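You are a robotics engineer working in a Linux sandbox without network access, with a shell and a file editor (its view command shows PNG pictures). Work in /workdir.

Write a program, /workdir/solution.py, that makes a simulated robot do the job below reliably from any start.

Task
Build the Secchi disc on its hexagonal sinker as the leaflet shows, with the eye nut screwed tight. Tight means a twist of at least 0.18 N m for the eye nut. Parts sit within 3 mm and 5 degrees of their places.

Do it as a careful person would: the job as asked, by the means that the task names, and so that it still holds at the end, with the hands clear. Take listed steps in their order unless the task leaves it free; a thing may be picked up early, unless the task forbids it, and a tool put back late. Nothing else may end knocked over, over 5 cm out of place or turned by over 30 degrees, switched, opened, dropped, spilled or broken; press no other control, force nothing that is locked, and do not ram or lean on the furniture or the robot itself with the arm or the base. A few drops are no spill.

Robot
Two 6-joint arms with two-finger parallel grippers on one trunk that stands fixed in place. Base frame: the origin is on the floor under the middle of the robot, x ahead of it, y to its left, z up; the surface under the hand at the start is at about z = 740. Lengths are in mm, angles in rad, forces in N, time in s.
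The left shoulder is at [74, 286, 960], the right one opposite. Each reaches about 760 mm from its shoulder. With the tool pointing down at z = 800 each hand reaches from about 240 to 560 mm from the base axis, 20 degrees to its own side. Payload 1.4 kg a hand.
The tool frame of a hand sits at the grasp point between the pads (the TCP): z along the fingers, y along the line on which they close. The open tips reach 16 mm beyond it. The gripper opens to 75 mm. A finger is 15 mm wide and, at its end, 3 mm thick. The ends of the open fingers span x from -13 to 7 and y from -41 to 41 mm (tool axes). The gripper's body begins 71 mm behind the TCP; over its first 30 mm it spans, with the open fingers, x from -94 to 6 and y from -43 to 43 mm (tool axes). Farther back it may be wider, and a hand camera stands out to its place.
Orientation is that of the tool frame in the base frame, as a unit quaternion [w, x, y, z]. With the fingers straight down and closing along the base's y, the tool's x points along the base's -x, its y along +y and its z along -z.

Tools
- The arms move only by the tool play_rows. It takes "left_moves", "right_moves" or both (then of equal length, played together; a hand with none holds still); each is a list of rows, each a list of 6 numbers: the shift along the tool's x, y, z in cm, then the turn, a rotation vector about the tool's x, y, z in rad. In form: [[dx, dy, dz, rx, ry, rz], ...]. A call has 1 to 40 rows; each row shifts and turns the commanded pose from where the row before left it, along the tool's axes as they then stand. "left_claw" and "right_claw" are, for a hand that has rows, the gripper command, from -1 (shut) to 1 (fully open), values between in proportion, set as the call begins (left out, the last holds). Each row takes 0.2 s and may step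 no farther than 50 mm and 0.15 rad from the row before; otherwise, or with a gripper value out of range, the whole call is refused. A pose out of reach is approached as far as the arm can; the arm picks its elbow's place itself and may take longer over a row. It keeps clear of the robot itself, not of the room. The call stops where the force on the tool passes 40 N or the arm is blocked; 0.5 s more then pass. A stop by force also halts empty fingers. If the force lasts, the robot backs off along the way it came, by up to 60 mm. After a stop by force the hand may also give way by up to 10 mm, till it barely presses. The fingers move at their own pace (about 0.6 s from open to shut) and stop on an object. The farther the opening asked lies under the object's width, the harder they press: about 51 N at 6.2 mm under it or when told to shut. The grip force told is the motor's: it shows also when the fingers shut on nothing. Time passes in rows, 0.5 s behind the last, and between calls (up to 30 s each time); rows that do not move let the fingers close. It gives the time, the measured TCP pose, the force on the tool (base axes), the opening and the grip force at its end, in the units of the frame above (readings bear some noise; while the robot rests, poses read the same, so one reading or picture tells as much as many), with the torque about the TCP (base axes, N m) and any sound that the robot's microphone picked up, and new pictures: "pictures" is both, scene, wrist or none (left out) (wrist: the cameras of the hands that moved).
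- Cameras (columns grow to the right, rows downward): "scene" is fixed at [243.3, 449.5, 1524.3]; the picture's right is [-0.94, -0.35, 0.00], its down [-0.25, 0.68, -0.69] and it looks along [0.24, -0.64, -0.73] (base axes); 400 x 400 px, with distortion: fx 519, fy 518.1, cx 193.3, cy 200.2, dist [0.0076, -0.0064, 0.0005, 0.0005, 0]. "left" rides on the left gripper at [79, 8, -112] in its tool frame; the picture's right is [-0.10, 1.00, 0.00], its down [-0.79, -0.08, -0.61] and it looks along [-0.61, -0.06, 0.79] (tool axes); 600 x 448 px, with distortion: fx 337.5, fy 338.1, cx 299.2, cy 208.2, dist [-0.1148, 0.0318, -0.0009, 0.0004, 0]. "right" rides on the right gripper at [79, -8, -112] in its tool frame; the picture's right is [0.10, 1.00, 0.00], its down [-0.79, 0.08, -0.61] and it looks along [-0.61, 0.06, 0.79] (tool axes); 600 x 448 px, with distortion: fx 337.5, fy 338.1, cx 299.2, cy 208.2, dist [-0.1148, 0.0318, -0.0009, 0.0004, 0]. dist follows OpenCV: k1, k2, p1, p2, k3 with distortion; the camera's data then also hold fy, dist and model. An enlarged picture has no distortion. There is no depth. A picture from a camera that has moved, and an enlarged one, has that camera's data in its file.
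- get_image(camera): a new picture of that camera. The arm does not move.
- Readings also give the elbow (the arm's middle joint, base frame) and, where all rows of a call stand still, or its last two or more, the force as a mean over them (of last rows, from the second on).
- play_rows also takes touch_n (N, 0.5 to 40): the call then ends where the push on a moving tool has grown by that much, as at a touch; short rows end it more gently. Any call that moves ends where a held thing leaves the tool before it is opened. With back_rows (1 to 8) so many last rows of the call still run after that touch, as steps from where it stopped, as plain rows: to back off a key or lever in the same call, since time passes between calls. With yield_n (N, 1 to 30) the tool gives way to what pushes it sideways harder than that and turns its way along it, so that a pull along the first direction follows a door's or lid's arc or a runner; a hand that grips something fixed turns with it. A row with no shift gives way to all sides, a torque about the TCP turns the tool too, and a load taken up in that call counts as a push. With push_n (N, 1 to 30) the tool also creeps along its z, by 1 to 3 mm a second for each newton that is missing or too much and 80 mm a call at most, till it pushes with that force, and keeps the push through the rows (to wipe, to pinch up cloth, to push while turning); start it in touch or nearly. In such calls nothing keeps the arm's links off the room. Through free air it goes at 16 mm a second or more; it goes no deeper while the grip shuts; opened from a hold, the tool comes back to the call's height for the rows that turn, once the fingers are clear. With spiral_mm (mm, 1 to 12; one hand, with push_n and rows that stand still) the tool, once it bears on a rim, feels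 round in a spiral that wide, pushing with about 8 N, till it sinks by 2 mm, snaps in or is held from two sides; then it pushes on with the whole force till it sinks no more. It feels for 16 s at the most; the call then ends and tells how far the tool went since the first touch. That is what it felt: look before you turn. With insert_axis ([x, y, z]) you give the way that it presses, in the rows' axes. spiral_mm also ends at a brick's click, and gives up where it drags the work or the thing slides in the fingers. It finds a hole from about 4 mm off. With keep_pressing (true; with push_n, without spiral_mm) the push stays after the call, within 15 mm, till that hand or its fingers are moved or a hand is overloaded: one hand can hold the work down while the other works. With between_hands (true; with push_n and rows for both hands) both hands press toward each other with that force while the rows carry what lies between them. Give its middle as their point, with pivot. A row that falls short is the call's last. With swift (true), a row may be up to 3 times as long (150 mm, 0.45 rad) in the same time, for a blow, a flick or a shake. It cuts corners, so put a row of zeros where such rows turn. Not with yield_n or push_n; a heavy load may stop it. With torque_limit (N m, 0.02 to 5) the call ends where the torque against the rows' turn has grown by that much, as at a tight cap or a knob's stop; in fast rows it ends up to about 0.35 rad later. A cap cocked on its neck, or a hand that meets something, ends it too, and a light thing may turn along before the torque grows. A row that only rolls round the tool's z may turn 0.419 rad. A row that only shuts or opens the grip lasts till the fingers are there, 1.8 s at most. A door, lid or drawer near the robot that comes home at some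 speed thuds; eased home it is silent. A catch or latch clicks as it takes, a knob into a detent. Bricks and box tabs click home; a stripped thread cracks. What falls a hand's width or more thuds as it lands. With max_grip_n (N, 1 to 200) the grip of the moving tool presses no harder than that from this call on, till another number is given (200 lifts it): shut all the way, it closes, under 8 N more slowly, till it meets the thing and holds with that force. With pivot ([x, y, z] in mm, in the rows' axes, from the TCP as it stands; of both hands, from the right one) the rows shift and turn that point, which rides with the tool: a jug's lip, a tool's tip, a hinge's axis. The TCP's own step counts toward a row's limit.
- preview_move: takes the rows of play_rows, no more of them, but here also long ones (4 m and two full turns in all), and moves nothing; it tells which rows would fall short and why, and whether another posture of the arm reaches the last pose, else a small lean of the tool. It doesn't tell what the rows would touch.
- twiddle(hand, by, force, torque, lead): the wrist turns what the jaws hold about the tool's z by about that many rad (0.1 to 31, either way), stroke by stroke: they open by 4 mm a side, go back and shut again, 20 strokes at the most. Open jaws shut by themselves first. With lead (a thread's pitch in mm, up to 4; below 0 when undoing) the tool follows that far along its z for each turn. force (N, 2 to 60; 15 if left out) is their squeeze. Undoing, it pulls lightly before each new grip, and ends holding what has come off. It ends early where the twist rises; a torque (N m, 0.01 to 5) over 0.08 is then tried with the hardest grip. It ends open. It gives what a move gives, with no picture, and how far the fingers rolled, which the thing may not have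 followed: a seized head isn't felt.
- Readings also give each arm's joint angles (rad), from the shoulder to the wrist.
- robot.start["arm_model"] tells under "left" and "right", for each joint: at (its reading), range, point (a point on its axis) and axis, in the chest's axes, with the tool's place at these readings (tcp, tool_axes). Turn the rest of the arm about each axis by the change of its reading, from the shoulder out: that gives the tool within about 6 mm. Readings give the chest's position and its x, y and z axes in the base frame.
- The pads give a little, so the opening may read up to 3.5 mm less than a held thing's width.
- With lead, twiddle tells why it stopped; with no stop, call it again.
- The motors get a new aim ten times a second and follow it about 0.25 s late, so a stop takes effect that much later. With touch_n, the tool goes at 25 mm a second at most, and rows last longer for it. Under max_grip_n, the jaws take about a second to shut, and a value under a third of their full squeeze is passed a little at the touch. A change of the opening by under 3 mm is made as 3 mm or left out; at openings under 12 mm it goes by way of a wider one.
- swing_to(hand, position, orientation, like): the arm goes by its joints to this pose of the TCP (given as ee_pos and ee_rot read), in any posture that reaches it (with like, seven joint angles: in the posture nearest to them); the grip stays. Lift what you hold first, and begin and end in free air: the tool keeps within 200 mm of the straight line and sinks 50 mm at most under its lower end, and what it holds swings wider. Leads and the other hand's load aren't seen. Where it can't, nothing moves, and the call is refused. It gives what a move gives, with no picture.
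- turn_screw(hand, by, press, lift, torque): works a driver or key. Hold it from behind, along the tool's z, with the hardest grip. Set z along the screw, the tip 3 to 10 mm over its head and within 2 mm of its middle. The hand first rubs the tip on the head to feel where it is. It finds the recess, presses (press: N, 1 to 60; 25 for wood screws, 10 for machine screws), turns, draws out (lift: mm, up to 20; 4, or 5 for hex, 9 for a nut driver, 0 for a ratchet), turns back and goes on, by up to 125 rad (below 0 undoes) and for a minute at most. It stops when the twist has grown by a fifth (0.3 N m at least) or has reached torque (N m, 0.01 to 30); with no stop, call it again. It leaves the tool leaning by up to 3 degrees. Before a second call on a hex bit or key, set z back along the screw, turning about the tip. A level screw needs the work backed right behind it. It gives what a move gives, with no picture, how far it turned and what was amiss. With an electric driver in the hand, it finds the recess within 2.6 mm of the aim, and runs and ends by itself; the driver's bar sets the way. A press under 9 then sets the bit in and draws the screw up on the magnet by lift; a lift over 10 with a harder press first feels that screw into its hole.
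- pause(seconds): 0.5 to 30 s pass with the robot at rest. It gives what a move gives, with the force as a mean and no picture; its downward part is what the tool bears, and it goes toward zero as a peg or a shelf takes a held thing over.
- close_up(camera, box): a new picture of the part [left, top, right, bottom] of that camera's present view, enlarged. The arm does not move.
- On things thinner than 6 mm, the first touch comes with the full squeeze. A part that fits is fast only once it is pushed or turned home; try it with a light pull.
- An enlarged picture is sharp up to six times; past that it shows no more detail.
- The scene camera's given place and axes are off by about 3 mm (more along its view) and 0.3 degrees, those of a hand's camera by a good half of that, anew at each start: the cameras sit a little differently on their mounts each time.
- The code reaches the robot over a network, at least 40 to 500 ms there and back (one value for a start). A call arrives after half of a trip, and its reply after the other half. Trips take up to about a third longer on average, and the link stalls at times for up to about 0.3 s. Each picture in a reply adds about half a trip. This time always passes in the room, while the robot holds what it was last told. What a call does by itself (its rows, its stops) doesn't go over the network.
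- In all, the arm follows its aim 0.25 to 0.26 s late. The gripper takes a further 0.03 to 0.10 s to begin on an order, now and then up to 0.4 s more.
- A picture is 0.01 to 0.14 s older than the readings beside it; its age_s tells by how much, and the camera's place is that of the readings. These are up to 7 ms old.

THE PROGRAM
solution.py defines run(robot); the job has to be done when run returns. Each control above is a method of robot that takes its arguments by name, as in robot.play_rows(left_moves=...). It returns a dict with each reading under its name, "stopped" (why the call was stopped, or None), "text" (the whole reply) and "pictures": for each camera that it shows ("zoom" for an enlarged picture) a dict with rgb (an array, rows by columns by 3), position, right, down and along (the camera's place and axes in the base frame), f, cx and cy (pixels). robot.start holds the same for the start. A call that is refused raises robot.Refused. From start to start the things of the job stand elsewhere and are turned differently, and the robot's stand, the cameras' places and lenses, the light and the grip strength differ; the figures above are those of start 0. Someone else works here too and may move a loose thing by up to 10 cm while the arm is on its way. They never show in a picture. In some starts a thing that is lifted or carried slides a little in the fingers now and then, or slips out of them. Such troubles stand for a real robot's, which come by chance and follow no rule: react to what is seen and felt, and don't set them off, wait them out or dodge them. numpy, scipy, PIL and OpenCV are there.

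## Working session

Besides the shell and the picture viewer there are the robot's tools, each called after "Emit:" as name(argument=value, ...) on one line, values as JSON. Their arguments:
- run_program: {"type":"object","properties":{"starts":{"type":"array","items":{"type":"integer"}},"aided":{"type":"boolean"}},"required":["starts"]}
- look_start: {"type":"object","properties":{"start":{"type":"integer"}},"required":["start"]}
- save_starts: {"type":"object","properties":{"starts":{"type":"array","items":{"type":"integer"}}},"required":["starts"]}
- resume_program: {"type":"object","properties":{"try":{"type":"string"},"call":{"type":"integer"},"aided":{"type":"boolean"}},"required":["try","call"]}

Start 0 reads:
time: 0.0
left_ee_pos: [270.1, 44.6, 996.4]
left_ee_rot: [0.003, 0.002, 1.0, -0.001]
left_force: [0.1, 0.0, -0.4]
left_ft_torque: [0.0, 0.0, 0.02]
left_finger_gap: 75.1
left_gripper_force: 0.0
left_joint angles: [0.789, 0.34, 0.0, 1.36, 1.436, 1.574, 0.787]
left_elbow: [136.2, 223.0, 1209.1]
right_ee_pos: [292.7, -264.1, 975.4]
right_ee_rot: [-0.001, 0.001, 1.0, 0.003]
right_force: [-0.1, -0.4, -0.3]
right_ft_torque: [0.02, -0.01, 0.0]
right_finger_gap: 75.1
right_gripper_force: 0.1
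right_joint angles: [0.126, 0.026, 0.0, 1.817, 1.299, 1.566, 0.127]
right_elbow: [87.0, -296.9, 1224.0]
chest position: [0.2, -0.1, 959.8]
chest axes: [[1.0, -0.0004, 0.0], [0.0004, 1.0, 0.0], [0.0, 0.0, 1.0]]
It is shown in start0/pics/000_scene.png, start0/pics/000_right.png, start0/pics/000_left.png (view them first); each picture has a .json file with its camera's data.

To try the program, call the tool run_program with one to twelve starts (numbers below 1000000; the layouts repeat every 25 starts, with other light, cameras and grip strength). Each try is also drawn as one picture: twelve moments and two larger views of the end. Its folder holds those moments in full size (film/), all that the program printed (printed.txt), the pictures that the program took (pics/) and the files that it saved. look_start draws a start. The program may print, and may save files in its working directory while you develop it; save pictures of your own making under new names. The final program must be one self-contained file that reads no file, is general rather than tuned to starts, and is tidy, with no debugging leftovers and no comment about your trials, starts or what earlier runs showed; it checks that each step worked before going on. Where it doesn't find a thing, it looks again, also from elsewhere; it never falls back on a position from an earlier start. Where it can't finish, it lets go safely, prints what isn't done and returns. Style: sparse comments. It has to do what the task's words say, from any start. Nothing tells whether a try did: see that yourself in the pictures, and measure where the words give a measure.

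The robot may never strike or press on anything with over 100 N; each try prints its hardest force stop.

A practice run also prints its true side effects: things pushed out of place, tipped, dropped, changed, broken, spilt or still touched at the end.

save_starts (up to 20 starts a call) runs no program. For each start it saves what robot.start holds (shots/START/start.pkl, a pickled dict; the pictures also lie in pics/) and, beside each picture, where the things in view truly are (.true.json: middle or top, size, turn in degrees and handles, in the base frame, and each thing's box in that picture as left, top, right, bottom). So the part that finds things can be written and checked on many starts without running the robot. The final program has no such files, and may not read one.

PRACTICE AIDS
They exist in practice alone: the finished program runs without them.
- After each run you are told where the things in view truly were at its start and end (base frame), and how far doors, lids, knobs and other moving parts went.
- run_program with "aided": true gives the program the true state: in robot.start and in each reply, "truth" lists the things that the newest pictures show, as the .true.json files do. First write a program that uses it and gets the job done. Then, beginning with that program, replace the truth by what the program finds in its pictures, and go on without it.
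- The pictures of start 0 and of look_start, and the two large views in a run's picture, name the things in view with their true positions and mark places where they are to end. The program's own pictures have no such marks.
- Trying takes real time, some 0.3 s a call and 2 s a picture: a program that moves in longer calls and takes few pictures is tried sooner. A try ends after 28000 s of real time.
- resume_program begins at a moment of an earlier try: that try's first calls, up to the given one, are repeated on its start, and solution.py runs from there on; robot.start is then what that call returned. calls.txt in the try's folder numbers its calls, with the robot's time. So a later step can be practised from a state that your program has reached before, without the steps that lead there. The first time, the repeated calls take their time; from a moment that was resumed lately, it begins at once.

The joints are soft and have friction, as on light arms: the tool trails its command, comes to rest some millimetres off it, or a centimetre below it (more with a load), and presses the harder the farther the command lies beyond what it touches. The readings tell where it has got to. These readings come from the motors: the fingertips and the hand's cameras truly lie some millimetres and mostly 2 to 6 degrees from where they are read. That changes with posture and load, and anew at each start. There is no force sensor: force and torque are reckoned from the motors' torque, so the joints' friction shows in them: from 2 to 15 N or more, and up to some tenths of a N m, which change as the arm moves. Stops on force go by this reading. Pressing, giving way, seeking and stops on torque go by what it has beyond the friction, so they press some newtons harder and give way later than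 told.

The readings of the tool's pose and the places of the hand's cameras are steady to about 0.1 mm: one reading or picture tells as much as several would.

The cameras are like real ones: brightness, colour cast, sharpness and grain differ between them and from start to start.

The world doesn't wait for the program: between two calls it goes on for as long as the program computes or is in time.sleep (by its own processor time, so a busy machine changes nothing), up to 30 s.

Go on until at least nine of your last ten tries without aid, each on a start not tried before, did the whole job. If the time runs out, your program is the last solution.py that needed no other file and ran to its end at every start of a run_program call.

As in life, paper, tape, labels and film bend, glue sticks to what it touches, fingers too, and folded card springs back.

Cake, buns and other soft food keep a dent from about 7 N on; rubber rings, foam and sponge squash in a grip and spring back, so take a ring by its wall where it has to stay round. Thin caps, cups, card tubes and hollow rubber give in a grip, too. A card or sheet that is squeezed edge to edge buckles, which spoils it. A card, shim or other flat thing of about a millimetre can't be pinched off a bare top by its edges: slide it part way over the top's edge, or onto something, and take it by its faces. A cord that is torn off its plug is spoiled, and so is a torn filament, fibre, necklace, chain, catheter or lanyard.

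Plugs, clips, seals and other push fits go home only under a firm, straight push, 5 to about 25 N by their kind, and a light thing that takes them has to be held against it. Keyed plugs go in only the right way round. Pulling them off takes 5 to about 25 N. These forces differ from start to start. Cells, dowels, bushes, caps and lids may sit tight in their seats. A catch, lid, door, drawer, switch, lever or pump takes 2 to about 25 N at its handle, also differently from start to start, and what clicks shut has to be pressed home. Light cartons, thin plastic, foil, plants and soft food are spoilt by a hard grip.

```bash
cd /workdir; ls -laR . | head -50; cat start0/pics/*.json; nproc; free -g; python3 -V
```

```text
.:
total 16
drwxr-xr-x  4 agent agent 4096 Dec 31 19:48 .
drwxr-xr-x 22 root  root  4096 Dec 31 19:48 ..
drwxr-xr-x  2 agent agent 4096 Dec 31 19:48 pics
drwxr-xr-x  3 agent agent 4096 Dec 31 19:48 start0

./pics:
total 8
drwxr-xr-x 2 agent agent 4096 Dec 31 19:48 .
drwxr-xr-x 4 agent agent 4096 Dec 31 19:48 ..

./start0:
total 12
drwxr-xr-x 3 agent agent 4096 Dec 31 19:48 .
drwxr-xr-x 4 agent agent 4096 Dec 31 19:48 ..
drwxr-xr-x 2 agent agent 4096 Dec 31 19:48 pics

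./start0/pics:
total 872
drwxr-xr-x 2 agent agent   4096 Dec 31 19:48 .
drwxr-xr-x 3 agent agent   4096 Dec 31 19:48 ..
-rw-r--r-- 1 agent agent    276 Jan  1  1970 000_left.json
-rw-r--r-- 1 agent agent 316899 Jan  1  1970 000_left.png
-rw-r--r-- 1 agent agent    276 Jan  1  1970 000_right.json
-rw-r--r-- 1 agent agent 289049 Jan  1  1970 000_right.png
-rw-r--r-- 1 agent agent    274 Jan  1  1970 000_scene.json
-rw-r--r-- 1 agent agent 261677 Jan  1  1970 000_scene.png
{"position": [189.5, 53.4, 1107.5], "right": [0.1016, 0.9948, -0.0006], "down": [0.7832, -0.0797, 0.6167], "along": [0.6135, -0.0632, -0.7872], "f": 337.5, "cx": 299.2, "cy": 208.2, "fy": 338.1, "dist": [-0.1148, 0.0318, -0.0009, 0.0004, 0], "model": "radial", "age_s": 0.125}{"position": [213.6, -271.4, 1088.3], "right": [-0.0943, 0.9956, 0.0056], "down": [0.7882, 0.0712, 0.6114], "along": [0.6083, 0.0621, -0.7913], "f": 337.5, "cx": 299.2, "cy": 208.2, "fy": 338.1, "dist": [-0.1148, 0.0318, -0.0009, 0.0004, 0], "model": "radial", "age_s": 0.112}{"position": [243.3, 449.5, 1524.3], "right": [-0.9371, -0.3491, 0.0], "down": [-0.2537, 0.681, -0.6869], "along": [0.2398, -0.6437, -0.7268], "f": 519.0, "cx": 193.3, "cy": 200.2, "fy": 518.1, "dist": [0.0076, -0.0064, 0.0005, 0.0005, 0], "model": "radial", "age_s": 0.126}2
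               total        used        free      shared  buff/cache   available
Mem:               3           0           3           0           0           3
Swap:              0           0           0
Python 3.13.15
```

View /workdir/start0/pics/000_scene.png

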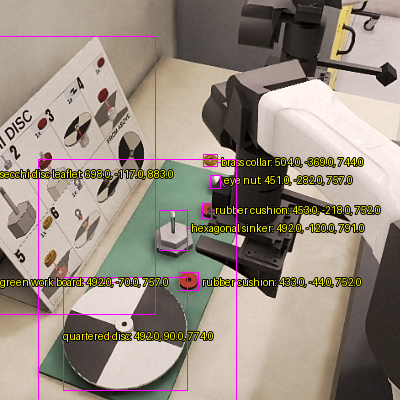

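View /workdir/start0/pics/000_right.png

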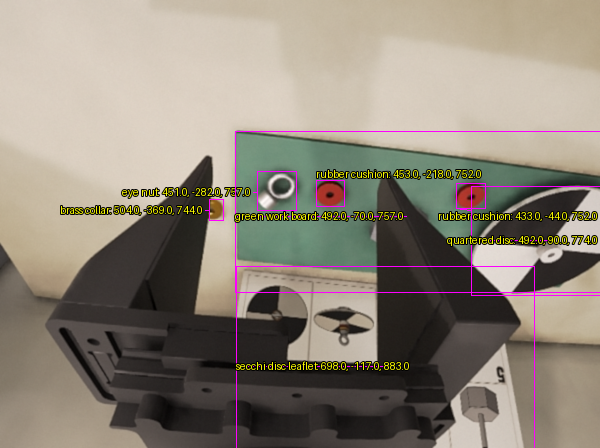

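View /workdir/start0/pics/000_left.png

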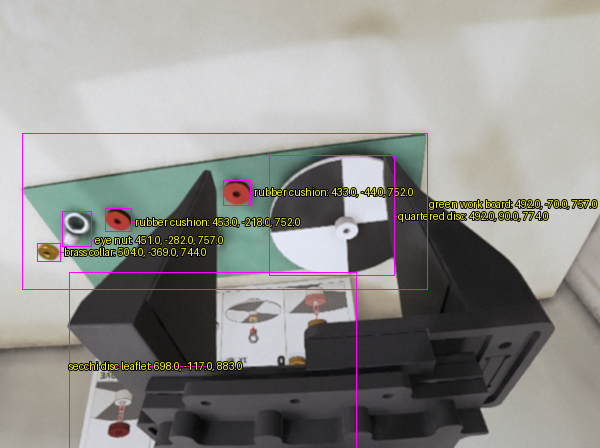

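Emit:
save_starts(starts=[0,1,2,3,4,5,6,7,8,9,10,11,12,13,14,15,16,17,18,19])

```text
shots/0: start.pkl, pics/000_scene.true.json, pics/000_right.true.json, pics/000_left.true.json
shots/1: start.pkl, pics/000_scene.true.json, pics/000_right.true.json, pics/000_left.true.json
shots/2: start.pkl, pics/000_scene.true.json, pics/000_right.true.json, pics/000_left.true.json
shots/3: start.pkl, pics/000_scene.true.json, pics/000_right.true.json, pics/000_left.true.json
shots/4: start.pkl, pics/000_scene.true.json, pics/000_right.true.json, pics/000_left.true.json
shots/5: start.pkl, pics/000_scene.true.json, pics/000_right.true.json, pics/000_left.true.json
shots/6: start.pkl, pics/000_scene.true.json, pics/000_right.true.json, pics/000_left.true.json
shots/7: start.pkl, pics/000_scene.true.json, pics/000_right.true.json, pics/000_left.true.json
shots/8: start.pkl, pics/000_scene.true.json, pics/000_right.true.json, pics/000_left.true.json
shots/9: start.pkl, pics/000_scene.true.json, pics/000_right.true.json, pics/000_left.true.json
shots/10: start.pkl, pics/000_scene.true.json, pics/000_right.true.json, pics/000_left.true.json
shots/11: start.pkl, pics/000_scene.true.json, pics/000_right.true.json, pics/000_left.true.json
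shots/12: start.pkl, pics/000_scene.true.json, pics/000_right.true.json, pics/000_left.true.json
shots/13: start.pkl, pics/000_scene.true.json, pics/000_right.true.json, pics/000_left.true.json
shots/14: start.pkl, pics/000_scene.true.json, pics/000_right.true.json, pics/000_left.true.json
shots/15: start.pkl, pics/000_scene.true.json, pics/000_right.true.json, pics/000_left.true.json
shots/16: start.pkl, pics/000_scene.true.json, pics/000_right.true.json, pics/000_left.true.json
shots/17: start.pkl, pics/000_scene.true.json, pics/000_right.true.json, pics/000_left.true.json
shots/18: start.pkl, pics/000_scene.true.json, pics/000_right.true.json, pics/000_left.true.json
shots/19: start.pkl, pics/000_scene.true.json, pics/000_right.true.json, pics/000_left.true.json
```

Emit:
look_start(start=1)

```text
time: 0.0
left_ee_pos: [312.9, 113.7, 975.6]
left_ee_rot: [-0.002, 0.002, 1.0, -0.002]
left_force: [-0.5, -0.7, -0.7]
left_ft_torque: [-0.02, 0.01, -0.03]
left_finger_gap: 74.9
left_gripper_force: 0.0
left_joint angles: [0.559, 0.302, 0.0, 1.494, 1.347, 1.566, 0.555]
left_elbow: [144.0, 248.0, 1212.2]
right_ee_pos: [335.0, -207.7, 975.0]
right_ee_rot: [-0.003, 0.0, 1.0, 0.003]
right_force: [-0.2, -1.3, 0.5]
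right_ft_torque: [0.0, -0.01, -0.04]
right_finger_gap: 74.9
right_gripper_force: 0.0
right_joint angles: [0.279, 0.232, 0.0, 1.587, 1.326, 1.566, 0.279]
right_elbow: [138.1, -277.9, 1216.9]
chest position: [-0.2, 0.0, 959.8]
chest axes: [[1.0, -0.0004, 0.0], [0.0004, 1.0, 0.0], [0.0, 0.0, 1.0]]
pictures: runs/002_start1/pics/000_scene.png, runs/002_start1/pics/000_right.png, runs/002_start1/pics/000_left.png
```

```bash
cd /workdir; ls shots/0 shots/0/pics; cat shots/0/pics/000_scene.true.json; echo; cat shots/0/pics/000_left.true.json; echo; python3 -c "
import pickle
s=pickle.load(open('shots/0/start.pkl','rb'))
for k,v in s.items():
    if k=='pictures':
        for c,p in v.items(): print(c,{a:(b if a!='rgb' else b.shape) for a,b in p.items()})
    else: print(k,repr(v))
"; pip list 2>/dev/null
```

```text
shots/0:
pics
start.pkl

shots/0/pics:
000_left.json
000_left.png
000_left.true.json
000_right.json
000_right.png
000_right.true.json
000_scene.json
000_scene.png
000_scene.true.json
{"time_s": 0.0, "things": [{"name": "rubber cushion", "centre": [433.0, -44.0, 752.0], "size": [34.0, 32.0, 8.0], "yaw": -78.0, "tilt": 0, "foot_top_z": [748.0, 756.0], "box": [179, 272, 198, 290]}, {"name": "rubber cushion", "centre": [453.0, -218.0, 752.0], "size": [34.0, 32.0, 8.0], "yaw": 125.0, "tilt": 0, "foot_top_z": [748.0, 756.0], "box": [202, 203, 211, 218]}, {"name": "quartered disc", "centre": [492.0, 90.0, 774.0], "size": [200.0, 200.0, 20.0], "yaw": -90.0, "tilt": 0, "foot_top_z": [764.0, 784.0], "box": [63, 277, 187, 390]}, {"name": "brass collar", "centre": [504.0, -369.0, 744.0], "size": [30.0, 29.0, 9.0], "yaw": 47.0, "tilt": 0, "foot_top_z": [740.0, 749.0], "box": [203, 154, 217, 166]}, {"name": "eye nut", "centre": [451.0, -282.0, 757.0], "size": [38.0, 23.0, 50.0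], "yaw": -130.0, "tilt": 104, "foot_top_z": [739.0, 774.0], "box": [210, 175, 220, 188]}, {"name": "hexagonal sinker", "centre": [492.0, -120.0, 791.0], "size": [50.0, 58.0, 87.0], "yaw": -90.0, "tilt": 0, "foot_top_z": [748.0, 835.0], "box": [159, 210, 187, 250]}, {"name": "green work board", "centre": [492.0, -70.0, 757.0], "size": [530.0, 210.0, 34.0], "yaw": -90.0, "tilt": 0, "foot_top_z": [740.0, 774.0], "box": [38, 159, 236, 409]}, {"name": "secchi disc leaflet", "centre": [698.0, -117.0, 883.0], "size": [420.0, 145.0, 287.0], "yaw": -91.0, "tilt": 0, "foot_top_z": [740.0, 1027.0], "box": [-15, 36, 155, 314]}]}
{"time_s": 0.0, "things": [{"name": "rubber cushion", "centre": [433.0, -44.0, 752.0], "size": [34.0, 32.0, 8.0], "yaw": -78.0, "tilt": 0, "foot_top_z": [748.0, 756.0], "box": [223, 180, 250, 205]}, {"name": "rubber cushion", "centre": [453.0, -218.0, 752.0], "size": [34.0, 32.0, 8.0], "yaw": 125.0, "tilt": 0, "foot_top_z": [748.0, 756.0], "box": [105, 208, 131, 231]}, {"name": "quartered disc", "centre": [492.0, 90.0, 774.0], "size": [200.0, 200.0, 20.0], "yaw": -90.0, "tilt": 0, "foot_top_z": [764.0, 784.0], "box": [269, 155, 394, 275]}, {"name": "brass collar", "centre": [504.0, -369.0, 744.0], "size": [30.0, 29.0, 9.0], "yaw": 47.0, "tilt": 0, "foot_top_z": [740.0, 749.0], "box": [37, 243, 60, 261]}, {"name": "eye nut", "centre": [451.0, -282.0, 757.0], "size": [38.0, 23.0, 50.0], "yaw": -130.0, "tilt": 104, "foot_top_z": [739.0, 774.0], "box": [62, 211, 91, 246]}, {"name": "hexagonal sinker", "centre": [492.0, -120.0, 791.0], "size": [50.0, 58.0, 87.0], "yaw": -90.0, "tilt": 0, "foot_top_z": [748.0, 835.0]}, {"name": "green work board", "centre": [492.0, -70.0, 757.0], "size": [530.0, 210.0, 34.0], "yaw": -90.0, "tilt": 0, "foot_top_z": [740.0, 774.0],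 "box": [22, 133, 427, 289]}, {"name": "secchi disc leaflet", "centre": [698.0, -117.0, 883.0], "size": [420.0, 145.0, 287.0], "yaw": -91.0, "tilt": 0, "foot_top_z": [740.0, 1027.0], "box": [69, 272, 356, 461]}]}
stopped None
text 'time: 0.0\nleft_ee_pos: [270.1, 44.6, 996.4]\nleft_ee_rot: [0.003, 0.002, 1.0, -0.001]\nleft_force: [0.1, 0.0, -0.4]\nleft_ft_torque: [0.0, 0.0, 0.02]\nleft_finger_gap: 75.1\nleft_gripper_force: 0.0\nleft_joint angles: [0.789, 0.34, 0.0, 1.36, 1.436, 1.574, 0.787]\nleft_elbow: [136.2, 223.0, 1209.1]\nright_ee_pos: [292.7, -264.1, 975.4]\nright_ee_rot: [-0.001, 0.001, 1.0, 0.003]\nright_force: [-0.1, -0.4, -0.3]\nright_ft_torque: [0.02, -0.01, 0.0]\nright_finger_gap: 75.1\nright_gripper_force: 0.1\nright_joint angles: [0.126, 0.026, 0.0, 1.817, 1.299, 1.566, 0.127]\nright_elbow: [87.0, -296.9, 1224.0]\nchest position: [0.2, -0.1, 959.8]\nchest axes: [[1.0, -0.0004, 0.0], [0.0004, 1.0, 0.0], [0.0, 0.0, 1.0]]'
time 0.0
left_ee_pos [270.1, 44.6, 996.4]
left_ee_rot [0.003, 0.002, 1.0, -0.001]
left_force [0.1, 0.0, -0.4]
left_ft_torque [0.0, 0.0, 0.02]
left_finger_gap 75.1
left_gripper_force 0.0
left_joint angles [0.789, 0.34, 0.0, 1.36, 1.436, 1.574, 0.787]
left_elbow [136.2, 223.0, 1209.1]
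right_ee_pos [292.7, -264.1, 975.4]
right_ee_rot [-0.001, 0.001, 1.0, 0.003]
right_force [-0.1, -0.4, -0.3]
right_ft_torque [0.02, -0.01, 0.0]
right_finger_gap 75.1
right_gripper_force 0.1
right_joint angles [0.126, 0.026, 0.0, 1.817, 1.299, 1.566, 0.127]
right_elbow [87.0, -296.9, 1224.0]
chest position [0.2, -0.1, 959.8]
chest axes [[1.0, -0.0004, 0.0], [0.0004, 1.0, 0.0], [0.0, 0.0, 1.0]]
scene {'position': array([ 243.3,  449.5, 1524.3]), 'right': array([-0.9371, -0.3491,  0.    ]), 'down': array([-0.2537,  0.681 , -0.6869]), 'along': array([ 0.2398, -0.6437, -0.7268]), 'f': 519.0, 'cx': 193.3, 'cy': 200.2, 'fy': 518.1, 'dist': array([ 0.0076, -0.0064,  0.0005,  0.0005,  0.    ]), 'model': 'radial', 'age_s': 0.126, 'rgb': (400, 400, 3)}
right {'position': array([ 213.6, -271.4, 1088.3]), 'right': array([-0.0943,  0.9956,  0.0056]), 'down': array([0.7882, 0.0712, 0.6114]), 'along': array([ 0.6083,  0.0621, -0.7913]), 'f': 337.5, 'cx': 299.2, 'cy': 208.2, 'fy': 338.1, 'dist': array([-0.1148,  0.0318, -0.0009,  0.0004,  0.    ]), 'model': 'radial', 'age_s': 0.112, 'rgb': (448, 600, 3)}
left {'position': array([ 189.5,   53.4, 1107.5]), 'right': array([ 1.016e-01,  9.948e-01, -6.000e-04]), 'down': array([ 0.7832, -0.0797,  0.6167]), 'along': array([ 0.6135, -0.0632, -0.7872]), 'f': 337.5, 'cx': 299.2, 'cy': 208.2, 'fy': 338.1, 'dist': array([-0.1148,  0.0318, -0.0009,  0.0004,  0.    ]), 'model': 'radial', 'age_s': 0.125, 'rgb': (448, 600, 3)}
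arm_model {'left': {'at': [0.78959, 0.33999, 0.0, 1.35944, 1.43623, 1.57394, 0.78697], 'range': [[-2.58309, 3.01942], [-1.53589, 2.05949], [0.0, 0.0], [0.03491, 3.05433], [-1.53589, 1.53589], [0.03491, 3.10669], [-2.05949, 2.05949]], 'point': [[60.0, 300.0, -40.9], [74.1, 285.8, 0.0], [74.1, 285.8, 0.0], [136.1, 223.3, 248.9], [312.6, 45.3, 277.0], [340.7, 16.9, 203.2], [313.1, 44.9, 167.7]], 'axis': [[0.0, 0.0, -1.0], [0.7101, 0.7041, 0.0], [0.0, 0.0, 0.0], [0.7101, 0.7041, 0.0], [0.7101, 0.7041, 0.0], [0.7041, -0.7101, 0.0058], [-0.0064, 0.0019, 1.0]], 'slides': [False, False, False, False, False, False, False], 'tcp': [269.9, 44.8, 36.4], 'tool_axes': [[-1.0, 0.0027, -0.0064], [0.0027, 1.0, -0.0019], [0.0064, -0.0019, -1.0]]}, 'right': {'at': [0.12619, 0.02705, 0.0, 1.81671, 1.29835, 1.56608, 0.12811], 'range': [[-2.58309, 3.01942], [-1.53589, 2.05949], [0.0, 0.0], [0.03491, 3.05433], [-1.53589, 1.53589], [0.03491, 3.10669], [-2.05949, 2.05949]], 'point': [[60.0, -300.0, -40.9], [79.8, -297.5, 0.0], [79.8, -297.5, 0.0], [86.9, -296.6, 263.9], [337.0, -264.8, 255.6], [376.2, -259.9, 181.6], [336.9, -264.7, 146.3]], 'axis': [[0.0, 0.0, 1.0], [-0.1259, 0.992, 0.0], [0.0, 0.0, 0.0], [-0.1259, 0.992, 0.0], [-0.1259, 0.992, 0.0], [-0.992, -0.1259, 0.0004], [-0.001, 0.0046, -1.0]], 'slides': [False, False, False, False, False, False, False], 'tcp': [292.8, -264.0, 15.4], 'tool_axes': [[-1.0, 0.0019, 0.001], [0.0019, 1.0, 0.0046], [-0.001, 0.0046, -1.0]]}}
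```

View /workdir/runs/002_start1/pics/000_scene.png

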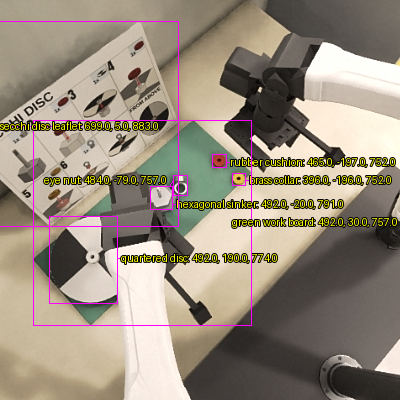

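```bash
cd /workdir; cat > tab.py <<'E'
import json,glob,pickle
for s in range(25):
    try: st=pickle.load(open(f'shots/{s}/start.pkl','rb'))
    except: continue
    T={}
    for c in ['scene','left','right']:
        for t in json.load(open(f'shots/{s}/pics/000_{c}.true.json'))['things']:
            T[(t['name'],tuple(t['centre']))]=t
    print('---',s,st['left_ee_pos'],st['right_ee_pos'],st['chest position'],st['scene']['position'])
    for k in sorted(T):
        t=T[k]; print('   ',t['name'],t['centre'],t['size'],t['yaw'],t['tilt'],t['foot_top_z'])
E
python3 tab.py; python3 -c "import cv2,scipy,numpy;print(cv2.__version__,scipy.__version__,numpy.__version__)"; python3 -c "import matplotlib" ; python3 -c "import mujoco"
```

```text
4.12.0 1.16.1 2.3.5Traceback (most recent call last):
  File "/workdir/tab.py", line 9, in <module>
    print('---',s,st['left_ee_pos'],st['right_ee_pos'],st['chest position'],st['scene']['position'])
                                                                            ~~^^^^^^^^^
KeyError: 'scene'
Traceback (most recent call last):
  File "<string>", line 1, in <module>
    import matplotlib
ModuleNotFoundError: No module named 'matplotlib'
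```

Emit:
save_starts(starts=[20,21,22,23,24])

```text
shots/20: start.pkl, pics/000_scene.true.json, pics/000_right.true.json, pics/000_left.true.json
shots/21: start.pkl, pics/000_scene.true.json, pics/000_right.true.json, pics/000_left.true.json
shots/22: start.pkl, pics/000_scene.true.json, pics/000_right.true.json, pics/000_left.true.json
shots/23: start.pkl, pics/000_scene.true.json, pics/000_right.true.json, pics/000_left.true.json
shots/24: start.pkl, pics/000_scene.true.json, pics/000_right.true.json, pics/000_left.true.json
```

```bash
cd /workdir; sed -i "s/st\['scene'\]/st['pictures']['scene']/" tab.py; python3 tab.py
```

```text
--- 0 [270.1, 44.6, 996.4] [292.7, -264.1, 975.4] [0.2, -0.1, 959.8] [ 243.3  449.5 1524.3]
    brass collar [504.0, -369.0, 744.0] [30.0, 29.0, 9.0] 47.0 0 [740.0, 749.0]
    eye nut [451.0, -282.0, 757.0] [38.0, 23.0, 50.0] -130.0 104 [739.0, 774.0]
    green work board [492.0, -70.0, 757.0] [530.0, 210.0, 34.0] -90.0 0 [740.0, 774.0]
    hexagonal sinker [492.0, -120.0, 791.0] [50.0, 58.0, 87.0] -90.0 0 [748.0, 835.0]
    quartered disc [492.0, 90.0, 774.0] [200.0, 200.0, 20.0] -90.0 0 [764.0, 784.0]
    rubber cushion [433.0, -44.0, 752.0] [34.0, 32.0, 8.0] -78.0 0 [748.0, 756.0]
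    rubber cushion [453.0, -218.0, 752.0] [34.0, 32.0, 8.0] 125.0 0 [748.0, 756.0]
    secchi disc leaflet [698.0, -117.0, 883.0] [420.0, 145.0, 287.0] -91.0 0 [740.0, 1027.0]
--- 1 [312.9, 113.7, 975.6] [335.0, -207.7, 975.0] [-0.2, 0.0, 959.8] [ 210.8  155.9 1715.4]
    brass collar [396.0, -196.0, 752.0] [30.0, 29.0, 9.0] 22.0 0 [748.0, 757.0]
    eye nut [484.0, -79.0, 757.0] [38.0, 23.0, 50.0] -130.0 104 [739.0, 774.0]
    green work board [492.0, 30.0, 757.0] [530.0, 210.0, 34.0] -90.0 0 [740.0, 774.0]
    hexagonal sinker [492.0, -20.0, 791.0] [50.0, 58.0, 87.0] -90.0 0 [748.0, 835.0]
    quartered disc [492.0, 190.0, 774.0] [200.0, 200.0, 20.0] -90.0 0 [764.0, 784.0]
    rubber cushion [440.0, 65.0, 752.0] [34.0, 32.0, 8.0] 110.0 0 [748.0, 756.0]
    rubber cushion [465.0, -197.0, 752.0] [34.0, 32.0, 8.0] -29.0 0 [748.0, 756.0]
    secchi disc leaflet [699.0, 5.0, 883.0] [420.0, 145.0, 287.0] -92.0 0 [740.0, 1027.0]
--- 2 [267.6, 43.6, 975.6] [307.5, -247.6, 975.4] [-0.0, -0.0, 960.2] [ 233.2 -637.1 1502.4]
    brass collar [393.0, -316.0, 744.0] [30.0, 29.0, 9.0] 111.0 0 [740.0, 749.0]
    eye nut [449.0, -308.0, 749.0] [38.0, 23.0, 50.0] -120.0 104 [730.0, 768.0]
    green work board [492.0, -20.0, 757.0] [530.0, 210.0, 34.0] -90.0 0 [740.0, 774.0]
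    hexagonal sinker [492.0, -70.0, 791.0] [50.0, 58.0, 87.0] -90.0 0 [748.0, 835.0]
    quartered disc [492.0, 140.0, 774.0] [200.0, 200.0, 20.0] -90.0 0 [764.0, 784.0]
    rubber cushion [443.0, -158.0, 752.0] [34.0, 32.0, 8.0] -108.0 0 [748.0, 756.0]
    rubber cushion [515.0, -196.0, 752.0] [34.0, 32.0, 8.0] 14.0 0 [748.0, 756.0]
    secchi disc leaflet [699.0, -116.0, 883.0] [420.0, 145.0, 287.0] -92.0 0 [740.0, 1027.0]
--- 3 [303.6, 139.7, 1008.7] [294.3, -155.9, 975.4] [0.1, -0.1, 960.0] [ 118.1 -799.5 1697.5]
    brass collar [554.0, -217.0, 744.0] [30.0, 29.0, 9.0] -93.0 0 [740.0, 749.0]
    eye nut [481.0, -28.0, 757.0] [38.0, 23.0, 50.0] 155.0 104 [739.0, 774.0]
    green work board [492.0, 80.0, 757.0] [530.0, 210.0, 34.0] -90.0 0 [740.0, 774.0]
    hexagonal sinker [492.0, 30.0, 791.0] [50.0, 58.0, 87.0] -90.0 0 [748.0, 835.0]
    quartered disc [492.0, 240.0, 774.0] [200.0, 200.0, 20.0] -90.0 0 [764.0, 784.0]
    rubber cushion [404.0, -102.0, 752.0] [34.0, 32.0, 8.0] 47.0 0 [748.0, 756.0]
    rubber cushion [421.0, -27.0, 752.0] [34.0, 32.0, 8.0] 103.0 0 [748.0, 756.0]
    secchi disc leaflet [703.0, 41.0, 883.0] [420.0, 145.0, 287.0] -90.0 0 [740.0, 1027.0]
--- 4 [267.1, 61.3, 974.9] [323.2, -225.5, 975.3] [-0.1, 0.1, 960.1] [ 138.3  848.8 1724.7]
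    brass collar [524.0, -244.0, 749.0] [30.0, 29.0, 9.0] 116.0 21 [738.0, 760.0]
    eye nut [408.0, -237.0, 753.0] [38.0, 23.0, 50.0] 33.0 117 [728.0, 779.0]
    green work board [492.0, 30.0, 757.0] [530.0, 210.0, 34.0] -90.0 0 [740.0, 774.0]
    hexagonal sinker [492.0, -20.0, 791.0] [50.0, 58.0, 87.0] -90.0 0 [748.0, 835.0]
    quartered disc [492.0, 190.0, 774.0] [200.0, 200.0, 20.0] -90.0 0 [764.0, 784.0]
    rubber cushion [389.0, -170.0, 752.0] [34.0, 32.0, 8.0] 71.0 0 [748.0, 756.0]
    rubber cushion [499.0, -189.0, 752.0] [34.0, 32.0, 8.0] -174.0 0 [748.0, 756.0]
    secchi disc leaflet [698.0, 28.0, 883.0] [420.0, 145.0, 287.0] -92.0 0 [740.0, 1027.0]
--- 5 [265.0, 456.9, 1010.8] [256.5, -467.1, 1012.2] [0.1, 0.1, 960.1] [  -6.  -803.1 1868.7]
    brass collar [527.0, -194.0, 749.0] [30.0, 29.0, 9.0] -110.0 21 [738.0, 760.0]
    eye nut [628.0, -223.0, 749.0] [38.0, 23.0, 50.0] 73.0 104 [730.0, 768.0]
    quartered disc [542.0, 240.0, 774.0] [200.0, 200.0, 20.0] -90.0 0 [764.0, 784.0]
    rubber cushion [478.0, -51.0, 752.0] [34.0, 32.0, 8.0] 104.0 0 [748.0, 756.0]
    rubber cushion [546.0, 111.0, 752.0] [34.0, 32.0, 8.0] 1.0 0 [748.0, 756.0]
--- 6 [262.3, 74.8, 975.8] [273.0, -191.8, 1028.0] [-0.0, 0.0, 960.0] [ 218.  -795.1 1349.9]
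    brass collar [433.0, -180.0, 751.0] [30.0, 29.0, 9.0] 104.0 29 [739.0, 764.0]
    eye nut [554.0, -44.0, 757.0] [38.0, 23.0, 50.0] -152.0 104 [739.0, 774.0]
    green work board [542.0, -70.0, 757.0] [530.0, 210.0, 34.0] -90.0 0 [740.0, 774.0]
    hexagonal sinker [542.0, -120.0, 791.0] [50.0, 58.0, 87.0] -90.0 0 [748.0, 835.0]
    quartered disc [542.0, 90.0, 774.0] [200.0, 200.0, 20.0] -90.0 0 [764.0, 784.0]
    rubber cushion [490.0, -37.0, 752.0] [34.0, 32.0, 8.0] -122.0 0 [748.0, 756.0]
    rubber cushion [558.0, -368.0, 744.0] [34.0, 32.0, 8.0] -14.0 0 [740.0, 748.0]
--- 7 [279.2, 439.0, 974.1] [288.0, -169.5, 1000.5] [-0.0, 0.0, 960.0] [ 209.8  100.6 1759.7]
    brass collar [493.0, 66.0, 752.0] [30.0, 29.0, 9.0] -103.0 0 [748.0, 757.0]
    eye nut [411.0, -253.0, 752.0] [38.0, 23.0, 50.0] -21.0 114 [728.0, 776.0]
    green work board [492.0, 30.0, 757.0] [530.0, 210.0, 34.0] -90.0 0 [740.0, 774.0]
    hexagonal sinker [492.0, -20.0, 791.0] [50.0, 58.0, 87.0] -90.0 0 [748.0, 835.0]
    quartered disc [492.0, 190.0, 774.0] [200.0, 200.0, 20.0] -90.0 0 [764.0, 784.0]
    rubber cushion [384.0, -173.0, 751.0] [34.0, 32.0, 8.0] 89.0 28 [740.0, 762.0]
    rubber cushion [515.0, -152.0, 752.0] [34.0, 32.0, 8.0] -153.0 0 [748.0, 756.0]
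--- 8 [304.5, 383.1, 973.3] [275.5, -282.0, 975.4] [0.2, -0.2, 960.0] [ 269.9 -733.  1401.2]
    brass collar [514.0, -328.0, 752.0] [30.0, 29.0, 9.0] -38.0 0 [748.0, 757.0]
    clipboard [550.0, 700.0, 859.0] [228.0, 320.0, 18.0] -90.0 0 [850.0, 868.0]
    eye nut [424.0, -340.0, 752.0] [38.0, 23.0, 50.0] -127.0 89 [739.0, 764.0]
    green work board [492.0, -70.0, 757.0] [530.0, 210.0, 34.0] -90.0 0 [740.0, 774.0]
    hexagonal sinker [492.0, -120.0, 791.0] [50.0, 58.0, 87.0] -90.0 0 [748.0, 835.0]
    quartered disc [492.0, 90.0, 774.0] [200.0, 200.0, 20.0] -90.0 0 [764.0, 784.0]
    rubber cushion [491.0, -60.0, 752.0] [34.0, 32.0, 8.0] -166.0 0 [748.0, 756.0]
    rubber cushion [578.0, -356.0, 744.0] [34.0, 32.0, 8.0] -155.0 0 [740.0, 748.0]
--- 9 [258.6, 466.9, 975.4] [264.6, -458.0, 974.1] [0.2, -0.0, 960.0] [ 180.1  180.6 1822.6]
    brass collar [536.0, 114.0, 752.0] [30.0, 29.0, 9.0] -2.0 0 [748.0, 757.0]
    eye nut [454.0, -85.0, 757.0] [38.0, 23.0, 50.0] 1.0 104 [739.0, 774.0]
    quartered disc [542.0, 240.0, 774.0] [200.0, 200.0, 20.0] -90.0 0 [764.0, 784.0]
    rubber cushion [482.0, -38.0, 752.0] [34.0, 32.0, 8.0] 91.0 0 [748.0, 756.0]
    rubber cushion [601.0, -193.0, 750.0] [34.0, 32.0, 8.0] -132.0 20 [738.0, 761.0]
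--- 10 [294.2, 411.1, 973.4] [314.4, -238.8, 1011.3] [-0.1, 0.0, 960.0] [ 155.6  479.8 1627.3]
    brass collar [431.0, 1.0, 752.0] [30.0, 29.0, 9.0] -27.0 0 [748.0, 757.0]
    eye nut [413.0, -318.0, 749.0] [38.0, 23.0, 50.0] -66.0 104 [730.0, 768.0]
    green work board [492.0, -20.0, 757.0] [530.0, 210.0, 34.0] -90.0 0 [740.0, 774.0]
    hexagonal sinker [492.0, -70.0, 791.0] [50.0, 58.0, 87.0] -90.0 0 [748.0, 835.0]
    quartered disc [492.0, 140.0, 774.0] [200.0, 200.0, 20.0] -90.0 0 [764.0, 784.0]
    rubber cushion [431.0, -167.0, 752.0] [34.0, 32.0, 8.0] 17.0 0 [748.0, 756.0]
    rubber cushion [508.0, -270.0, 752.0] [34.0, 32.0, 8.0] 5.0 0 [748.0, 756.0]
    secchi disc leaflet [697.0, -119.0, 883.0] [420.0, 145.0, 287.0] -90.0 0 [740.0, 1027.0]
--- 11 [312.0, 121.2, 975.2] [244.7, -482.0, 973.2] [0.0, -0.0, 959.8] [  -8.   143.2 2126.3]
    brass collar [497.0, -198.0, 749.0] [30.0, 29.0, 9.0] 28.0 18 [738.0, 759.0]
    eye nut [581.0, -206.0, 749.0] [38.0, 23.0, 50.0] 107.0 104 [730.0, 768.0]
    green work board [492.0, 80.0, 757.0] [530.0, 210.0, 34.0] -90.0 0 [740.0, 774.0]
    hexagonal sinker [492.0, 30.0, 791.0] [50.0, 58.0, 87.0] -90.0 0 [748.0, 835.0]
    quartered disc [492.0, 240.0, 774.0] [200.0, 200.0, 20.0] -90.0 0 [764.0, 784.0]
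    rubber cushion [421.0, -64.0, 752.0] [34.0, 32.0, 8.0] -56.0 0 [748.0, 756.0]
    rubber cushion [487.0, -92.0, 752.0] [34.0, 32.0, 8.0] -90.0 0 [748.0, 756.0]
    secchi disc leaflet [693.0, -55.0, 883.0] [420.0, 145.0, 287.0] -88.0 0 [740.0, 1027.0]
--- 12 [310.2, 121.3, 975.1] [308.8, -124.5, 974.5] [-0.1, -0.0, 960.0] [-282.2 1107.6 1954.8]
    brass collar [397.0, -77.0, 752.0] [30.0, 29.0, 9.0] 81.0 0 [748.0, 757.0]
    eye nut [437.0, 16.0, 757.0] [38.0, 23.0, 50.0] 78.0 104 [739.0, 774.0]
    green work board [492.0, 130.0, 757.0] [530.0, 210.0, 34.0] -90.0 0 [740.0, 774.0]
    hexagonal sinker [492.0, 80.0, 791.0] [50.0, 58.0, 87.0] -90.0 0 [748.0, 835.0]
    quartered disc [492.0, 290.0, 774.0] [200.0, 200.0, 20.0] -90.0 0 [764.0, 784.0]
    rubber cushion [445.0, -169.0, 744.0] [34.0, 32.0, 8.0] -43.0 0 [740.0, 748.0]
    rubber cushion [563.0, -143.0, 749.0] [34.0, 32.0, 8.0] -68.0 20 [738.0, 760.0]
    secchi disc leaflet [695.0, 104.0, 883.0] [420.0, 145.0, 287.0] -88.0 0 [740.0, 1027.0]
--- 13 [305.0, 382.8, 973.4] [192.9, -525.1, 974.8] [0.1, -0.2, 960.1] [-107.4  389.7 1587.1]
    brass collar [483.0, -48.0, 752.0] [30.0, 29.0, 9.0] -71.0 0 [748.0, 757.0]
    clipboard [550.0, 700.0, 859.0] [228.0, 320.0, 18.0] -90.0 0 [850.0, 868.0]
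    eye nut [489.0, -310.0, 757.0] [38.0, 23.0, 50.0] -121.0 104 [739.0, 774.0]
    quartered disc [492.0, 90.0, 774.0] [200.0, 200.0, 20.0] -90.0 0 [764.0, 784.0]
    rubber cushion [396.0, -316.0, 752.0] [34.0, 32.0, 8.0] -164.0 0 [748.0, 756.0]
    rubber cushion [530.0, -370.0, 744.0] [34.0, 32.0, 8.0] -18.0 0 [740.0, 748.0]
--- 14 [273.1, 25.0, 976.2] [219.8, -501.2, 1033.3] [0.0, 0.1, 960.0] [ -48.4  -27.4 2116.7]
    brass collar [450.0, -270.0, 744.0] [30.0, 29.0, 9.0] -115.0 0 [740.0, 749.0]
    eye nut [520.0, -273.0, 749.0] [38.0, 23.0, 50.0] -85.0 104 [730.0, 768.0]
    green work board [492.0, 30.0, 757.0] [530.0, 210.0, 34.0] -90.0 0 [740.0, 774.0]
    hexagonal sinker [492.0, -20.0, 791.0] [50.0, 58.0, 87.0] -90.0 0 [748.0, 835.0]
    quartered disc [492.0, 190.0, 774.0] [200.0, 200.0, 20.0] -90.0 0 [764.0, 784.0]
    rubber cushion [411.0, -189.0, 752.0] [34.0, 32.0, 8.0] -151.0 0 [748.0, 756.0]
    rubber cushion [480.0, -96.0, 752.0] [34.0, 32.0, 8.0] -133.0 0 [748.0, 756.0]
    secchi disc leaflet [701.0, 12.0, 883.0] [420.0, 145.0, 287.0] -91.0 0 [740.0, 1027.0]
--- 15 [272.9, 20.6, 976.1] [327.0, -220.2, 974.8] [0.0, -0.1, 960.1] [ -57.5   84.9 2015.2]
    brass collar [487.0, -258.0, 752.0] [30.0, 29.0, 9.0] -90.0 0 [748.0, 757.0]
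    eye nut [414.0, -306.0, 749.0] [38.0, 23.0, 50.0] 73.0 104 [730.0, 768.0]
    green work board [492.0, -20.0, 757.0] [530.0, 210.0, 34.0] -90.0 0 [740.0, 774.0]
    hexagonal sinker [492.0, -70.0, 791.0] [50.0, 58.0, 87.0] -90.0 0 [748.0, 835.0]
    quartered disc [492.0, 140.0, 774.0] [200.0, 200.0, 20.0] -90.0 0 [764.0, 784.0]
    rubber cushion [407.0, -124.0, 752.0] [34.0, 32.0, 8.0] 111.0 0 [748.0, 756.0]
    rubber cushion [464.0, -161.0, 752.0] [34.0, 32.0, 8.0] 64.0 0 [748.0, 756.0]
    secchi disc leaflet [700.0, -80.0, 883.0] [420.0, 145.0, 287.0] -89.0 0 [740.0, 1027.0]
--- 16 [273.8, 446.1, 1014.1] [299.6, -145.7, 974.8] [0.1, -0.1, 960.1] [ 190.4  598.6 1604.9]
    brass collar [390.0, -219.0, 752.0] [30.0, 29.0, 9.0] 63.0 0 [748.0, 757.0]
    eye nut [489.0, -147.0, 757.0] [38.0, 23.0, 50.0] 17.0 104 [739.0, 774.0]
    green work board [492.0, 30.0, 757.0] [530.0, 210.0, 34.0] -90.0 0 [740.0, 774.0]
    hexagonal sinker [492.0, -20.0, 791.0] [50.0, 58.0, 87.0] -90.0 0 [748.0, 835.0]
    quartered disc [492.0, 190.0, 774.0] [200.0, 200.0, 20.0] -90.0 0 [764.0, 784.0]
    rubber cushion [427.0, -80.0, 752.0] [34.0, 32.0, 8.0] -84.0 0 [748.0, 756.0]
    rubber cushion [440.0, 72.0, 752.0] [34.0, 32.0, 8.0] 43.0 0 [748.0, 756.0]
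    secchi disc leaflet [701.0, -44.0, 883.0] [420.0, 145.0, 287.0] -90.0 0 [740.0, 1027.0]
--- 17 [316.6, 109.7, 974.9] [321.4, -228.8, 975.3] [0.1, -0.1, 960.0] [ -56.6 -666.4 1264.5]
    brass collar [544.0, -310.0, 744.0] [30.0, 29.0, 9.0] 96.0 0 [740.0, 749.0]
    eye nut [388.0, -290.0, 752.0] [38.0, 23.0, 50.0] 124.0 89 [740.0, 764.0]
    green work board [492.0, -20.0, 757.0] [530.0, 210.0, 34.0] -90.0 0 [740.0, 774.0]
    hexagonal sinker [492.0, -70.0, 791.0] [50.0, 58.0, 87.0] -90.0 0 [748.0, 835.0]
    quartered disc [492.0, 140.0, 774.0] [200.0, 200.0, 20.0] -90.0 0 [764.0, 784.0]
    rubber cushion [384.0, 56.0, 751.0] [34.0, 32.0, 8.0] 55.0 26 [737.0, 765.0]
    rubber cushion [482.0, -1.0, 752.0] [34.0, 32.0, 8.0] 74.0 0 [748.0, 756.0]
    secchi disc leaflet [704.0, -5.0, 883.0] [420.0, 145.0, 287.0] -90.0 0 [740.0, 1027.0]
--- 18 [283.2, 427.7, 973.2] [326.1, -222.3, 975.1] [0.0, 0.0, 959.9] [ 258.1  624.4 1558.3]
    brass collar [495.0, -133.0, 752.0] [30.0, 29.0, 9.0] -174.0 0 [748.0, 757.0]
    eye nut [421.0, -270.0, 749.0] [38.0, 23.0, 50.0] -6.0 101 [729.0, 770.0]
    green work board [542.0, -20.0, 757.0] [530.0, 210.0, 34.0] -90.0 0 [740.0, 774.0]
    hexagonal sinker [542.0, -70.0, 791.0] [50.0, 58.0, 87.0] -90.0 0 [748.0, 835.0]
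    quartered disc [542.0, 140.0, 774.0] [200.0, 200.0, 20.0] -90.0 0 [764.0, 784.0]
    rubber cushion [433.0, -129.0, 750.0] [34.0, 32.0, 8.0] 112.0 24 [738.0, 763.0]
    rubber cushion [484.0, -7.0, 752.0] [34.0, 32.0, 8.0] -173.0 0 [748.0, 756.0]
    secchi disc leaflet [745.0, -96.0, 883.0] [420.0, 145.0, 287.0] -93.0 0 [740.0, 1027.0]
--- 19 [268.6, 55.7, 976.0] [239.2, -487.5, 1021.4] [-0.0, -0.1, 959.8] [  66.5  922.4 1628.8]
    brass collar [487.0, -194.0, 749.0] [30.0, 29.0, 9.0] 117.0 20 [738.0, 760.0]
    eye nut [396.0, -198.0, 750.0] [38.0, 23.0, 50.0] 91.0 98 [729.0, 772.0]
    green work board [492.0, 80.0, 757.0] [530.0, 210.0, 34.0] -90.0 0 [740.0, 774.0]
    hexagonal sinker [492.0, 30.0, 791.0] [50.0, 58.0, 87.0] -90.0 0 [748.0, 835.0]
    quartered disc [492.0, 240.0, 774.0] [200.0, 200.0, 20.0] -90.0 0 [764.0, 784.0]
    rubber cushion [481.0, -61.0, 752.0] [34.0, 32.0, 8.0] 31.0 0 [748.0, 756.0]
    rubber cushion [568.0, -216.0, 744.0] [34.0, 32.0, 8.0] -77.0 0 [740.0, 748.0]
    secchi disc leaflet [695.0, 42.0, 883.0] [420.0, 145.0, 287.0] -89.0 0 [740.0, 1027.0]
--- 20 [269.8, 455.3, 974.9] [254.5, -471.0, 974.3] [0.1, -0.0, 960.0] [  61.8  451.1 1670.2]
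    brass collar [429.0, -165.0, 750.0] [30.0, 29.0, 9.0] -92.0 22 [740.0, 759.0]
    eye nut [519.0, -132.0, 757.0] [38.0, 23.0, 50.0] 93.0 104 [739.0, 774.0]
    quartered disc [542.0, 240.0, 774.0] [200.0, 200.0, 20.0] -90.0 0 [764.0, 784.0]
    rubber cushion [499.0, 118.0, 752.0] [34.0, 32.0, 8.0] -40.0 0 [748.0, 756.0]
    rubber cushion [521.0, -212.0, 744.0] [34.0, 32.0, 8.0] 89.0 0 [740.0, 748.0]
--- 21 [306.1, 135.8, 975.3] [282.9, -176.6, 1028.5] [-0.0, 0.1, 959.8] [-186.1 -859.4 1483.3]
    brass collar [449.0, -14.0, 752.0] [30.0, 29.0, 9.0] 18.0 0 [748.0, 757.0]
    eye nut [417.0, -127.0, 757.0] [38.0, 23.0, 50.0] -153.0 104 [739.0, 774.0]
    green work board [492.0, -20.0, 757.0] [530.0, 210.0, 34.0] -90.0 0 [740.0, 774.0]
    hexagonal sinker [492.0, -70.0, 791.0] [50.0, 58.0, 87.0] -90.0 0 [748.0, 835.0]
    quartered disc [492.0, 140.0, 774.0] [200.0, 200.0, 20.0] -90.0 0 [764.0, 784.0]
    rubber cushion [384.0, 47.0, 751.0] [34.0, 32.0, 8.0] -108.0 25 [738.0, 764.0]
    rubber cushion [516.0, -188.0, 752.0] [34.0, 32.0, 8.0] -141.0 0 [748.0, 756.0]
--- 22 [333.0, 213.5, 995.4] [311.6, -121.4, 974.8] [0.1, 0.1, 959.9] [ -26.2  612.4 1406.6]
    brass collar [509.0, -133.0, 752.0] [30.0, 29.0, 9.0] -166.0 0 [748.0, 757.0]
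    eye nut [390.0, -42.0, 752.0] [38.0, 23.0, 50.0] 67.0 89 [740.0, 765.0]
    green work board [492.0, 130.0, 757.0] [530.0, 210.0, 34.0] -90.0 0 [740.0, 774.0]
    hexagonal sinker [492.0, 80.0, 791.0] [50.0, 58.0, 87.0] -90.0 0 [748.0, 835.0]
    quartered disc [492.0, 290.0, 774.0] [200.0, 200.0, 20.0] -90.0 0 [764.0, 784.0]
    rubber cushion [452.0, -28.0, 752.0] [34.0, 32.0, 8.0] -115.0 0 [748.0, 756.0]
    rubber cushion [491.0, 146.0, 752.0] [34.0, 32.0, 8.0] -139.0 0 [748.0, 756.0]
    secchi disc leaflet [691.0, 46.0, 883.0] [420.0, 145.0, 287.0] -90.0 0 [740.0, 1027.0]
--- 23 [264.3, 67.1, 976.0] [233.2, -492.9, 974.4] [0.1, 0.1, 960.0] [ 325.8  671.5 1404. ]
    brass collar [490.0, -144.0, 752.0] [30.0, 29.0, 9.0] 135.0 0 [748.0, 757.0]
    eye nut [514.0, -74.0, 757.0] [38.0, 23.0, 50.0] 145.0 104 [739.0, 774.0]
    green work board [592.0, 30.0, 757.0] [530.0, 210.0, 34.0] -90.0 0 [740.0, 774.0]
    hexagonal sinker [592.0, -20.0, 791.0] [50.0, 58.0, 87.0] -90.0 0 [748.0, 835.0]
    quartered disc [592.0, 190.0, 774.0] [200.0, 200.0, 20.0] -90.0 0 [764.0, 784.0]
    rubber cushion [509.0, -265.0, 744.0] [34.0, 32.0, 8.0] 175.0 0 [740.0, 748.0]
    rubber cushion [535.0, -207.0, 752.0] [34.0, 32.0, 8.0] 120.0 0 [748.0, 756.0]
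--- 24 [268.5, 52.0, 976.0] [316.4, -235.4, 975.3] [-0.2, 0.1, 960.1] [ 211.3   92.4 1728. ]
    brass collar [436.0, -149.0, 752.0] [30.0, 29.0, 9.0] -121.0 0 [748.0, 757.0]
    eye nut [502.0, -149.0, 757.0] [38.0, 23.0, 50.0] 135.0 104 [739.0, 774.0]
    green work board [492.0, 30.0, 757.0] [530.0, 210.0, 34.0] -90.0 0 [740.0, 774.0]
    hexagonal sinker [492.0, -20.0, 791.0] [50.0, 58.0, 87.0] -90.0 0 [748.0, 835.0]
    quartered disc [492.0, 190.0, 774.0] [200.0, 200.0, 20.0] -90.0 0 [764.0, 784.0]
    rubber cushion [430.0, -91.0, 752.0] [34.0, 32.0, 8.0] -152.0 0 [748.0, 756.0]
    rubber cushion [481.0, -258.0, 744.0] [34.0, 32.0, 8.0] 60.0 0 [740.0, 748.0]
    secchi disc leaflet [692.0, -25.0, 883.0] [420.0, 145.0, 287.0] -90.0 0 [740.0, 1027.0]
```

```bash
cd /workdir; python3 - <<'E'
from PIL import Image
W=Image.new('RGB',(2000,2000))
for s in range(25):
    W.paste(Image.open(f'shots/{s}/pics/000_scene.png'),((s%5)*400,(s//5)*400))
W.save('m_scene.png')
for c in ['left','right']:
    W=Image.new('RGB',(2000,1500))
    for s in range(25):
        W.paste(Image.open(f'shots/{s}/pics/000_{c}.png').resize((400,299)),((s%5)*400,(s//5)*300))
    W.save(f'm_{c}.png')
E
```

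```text
(no output)
```

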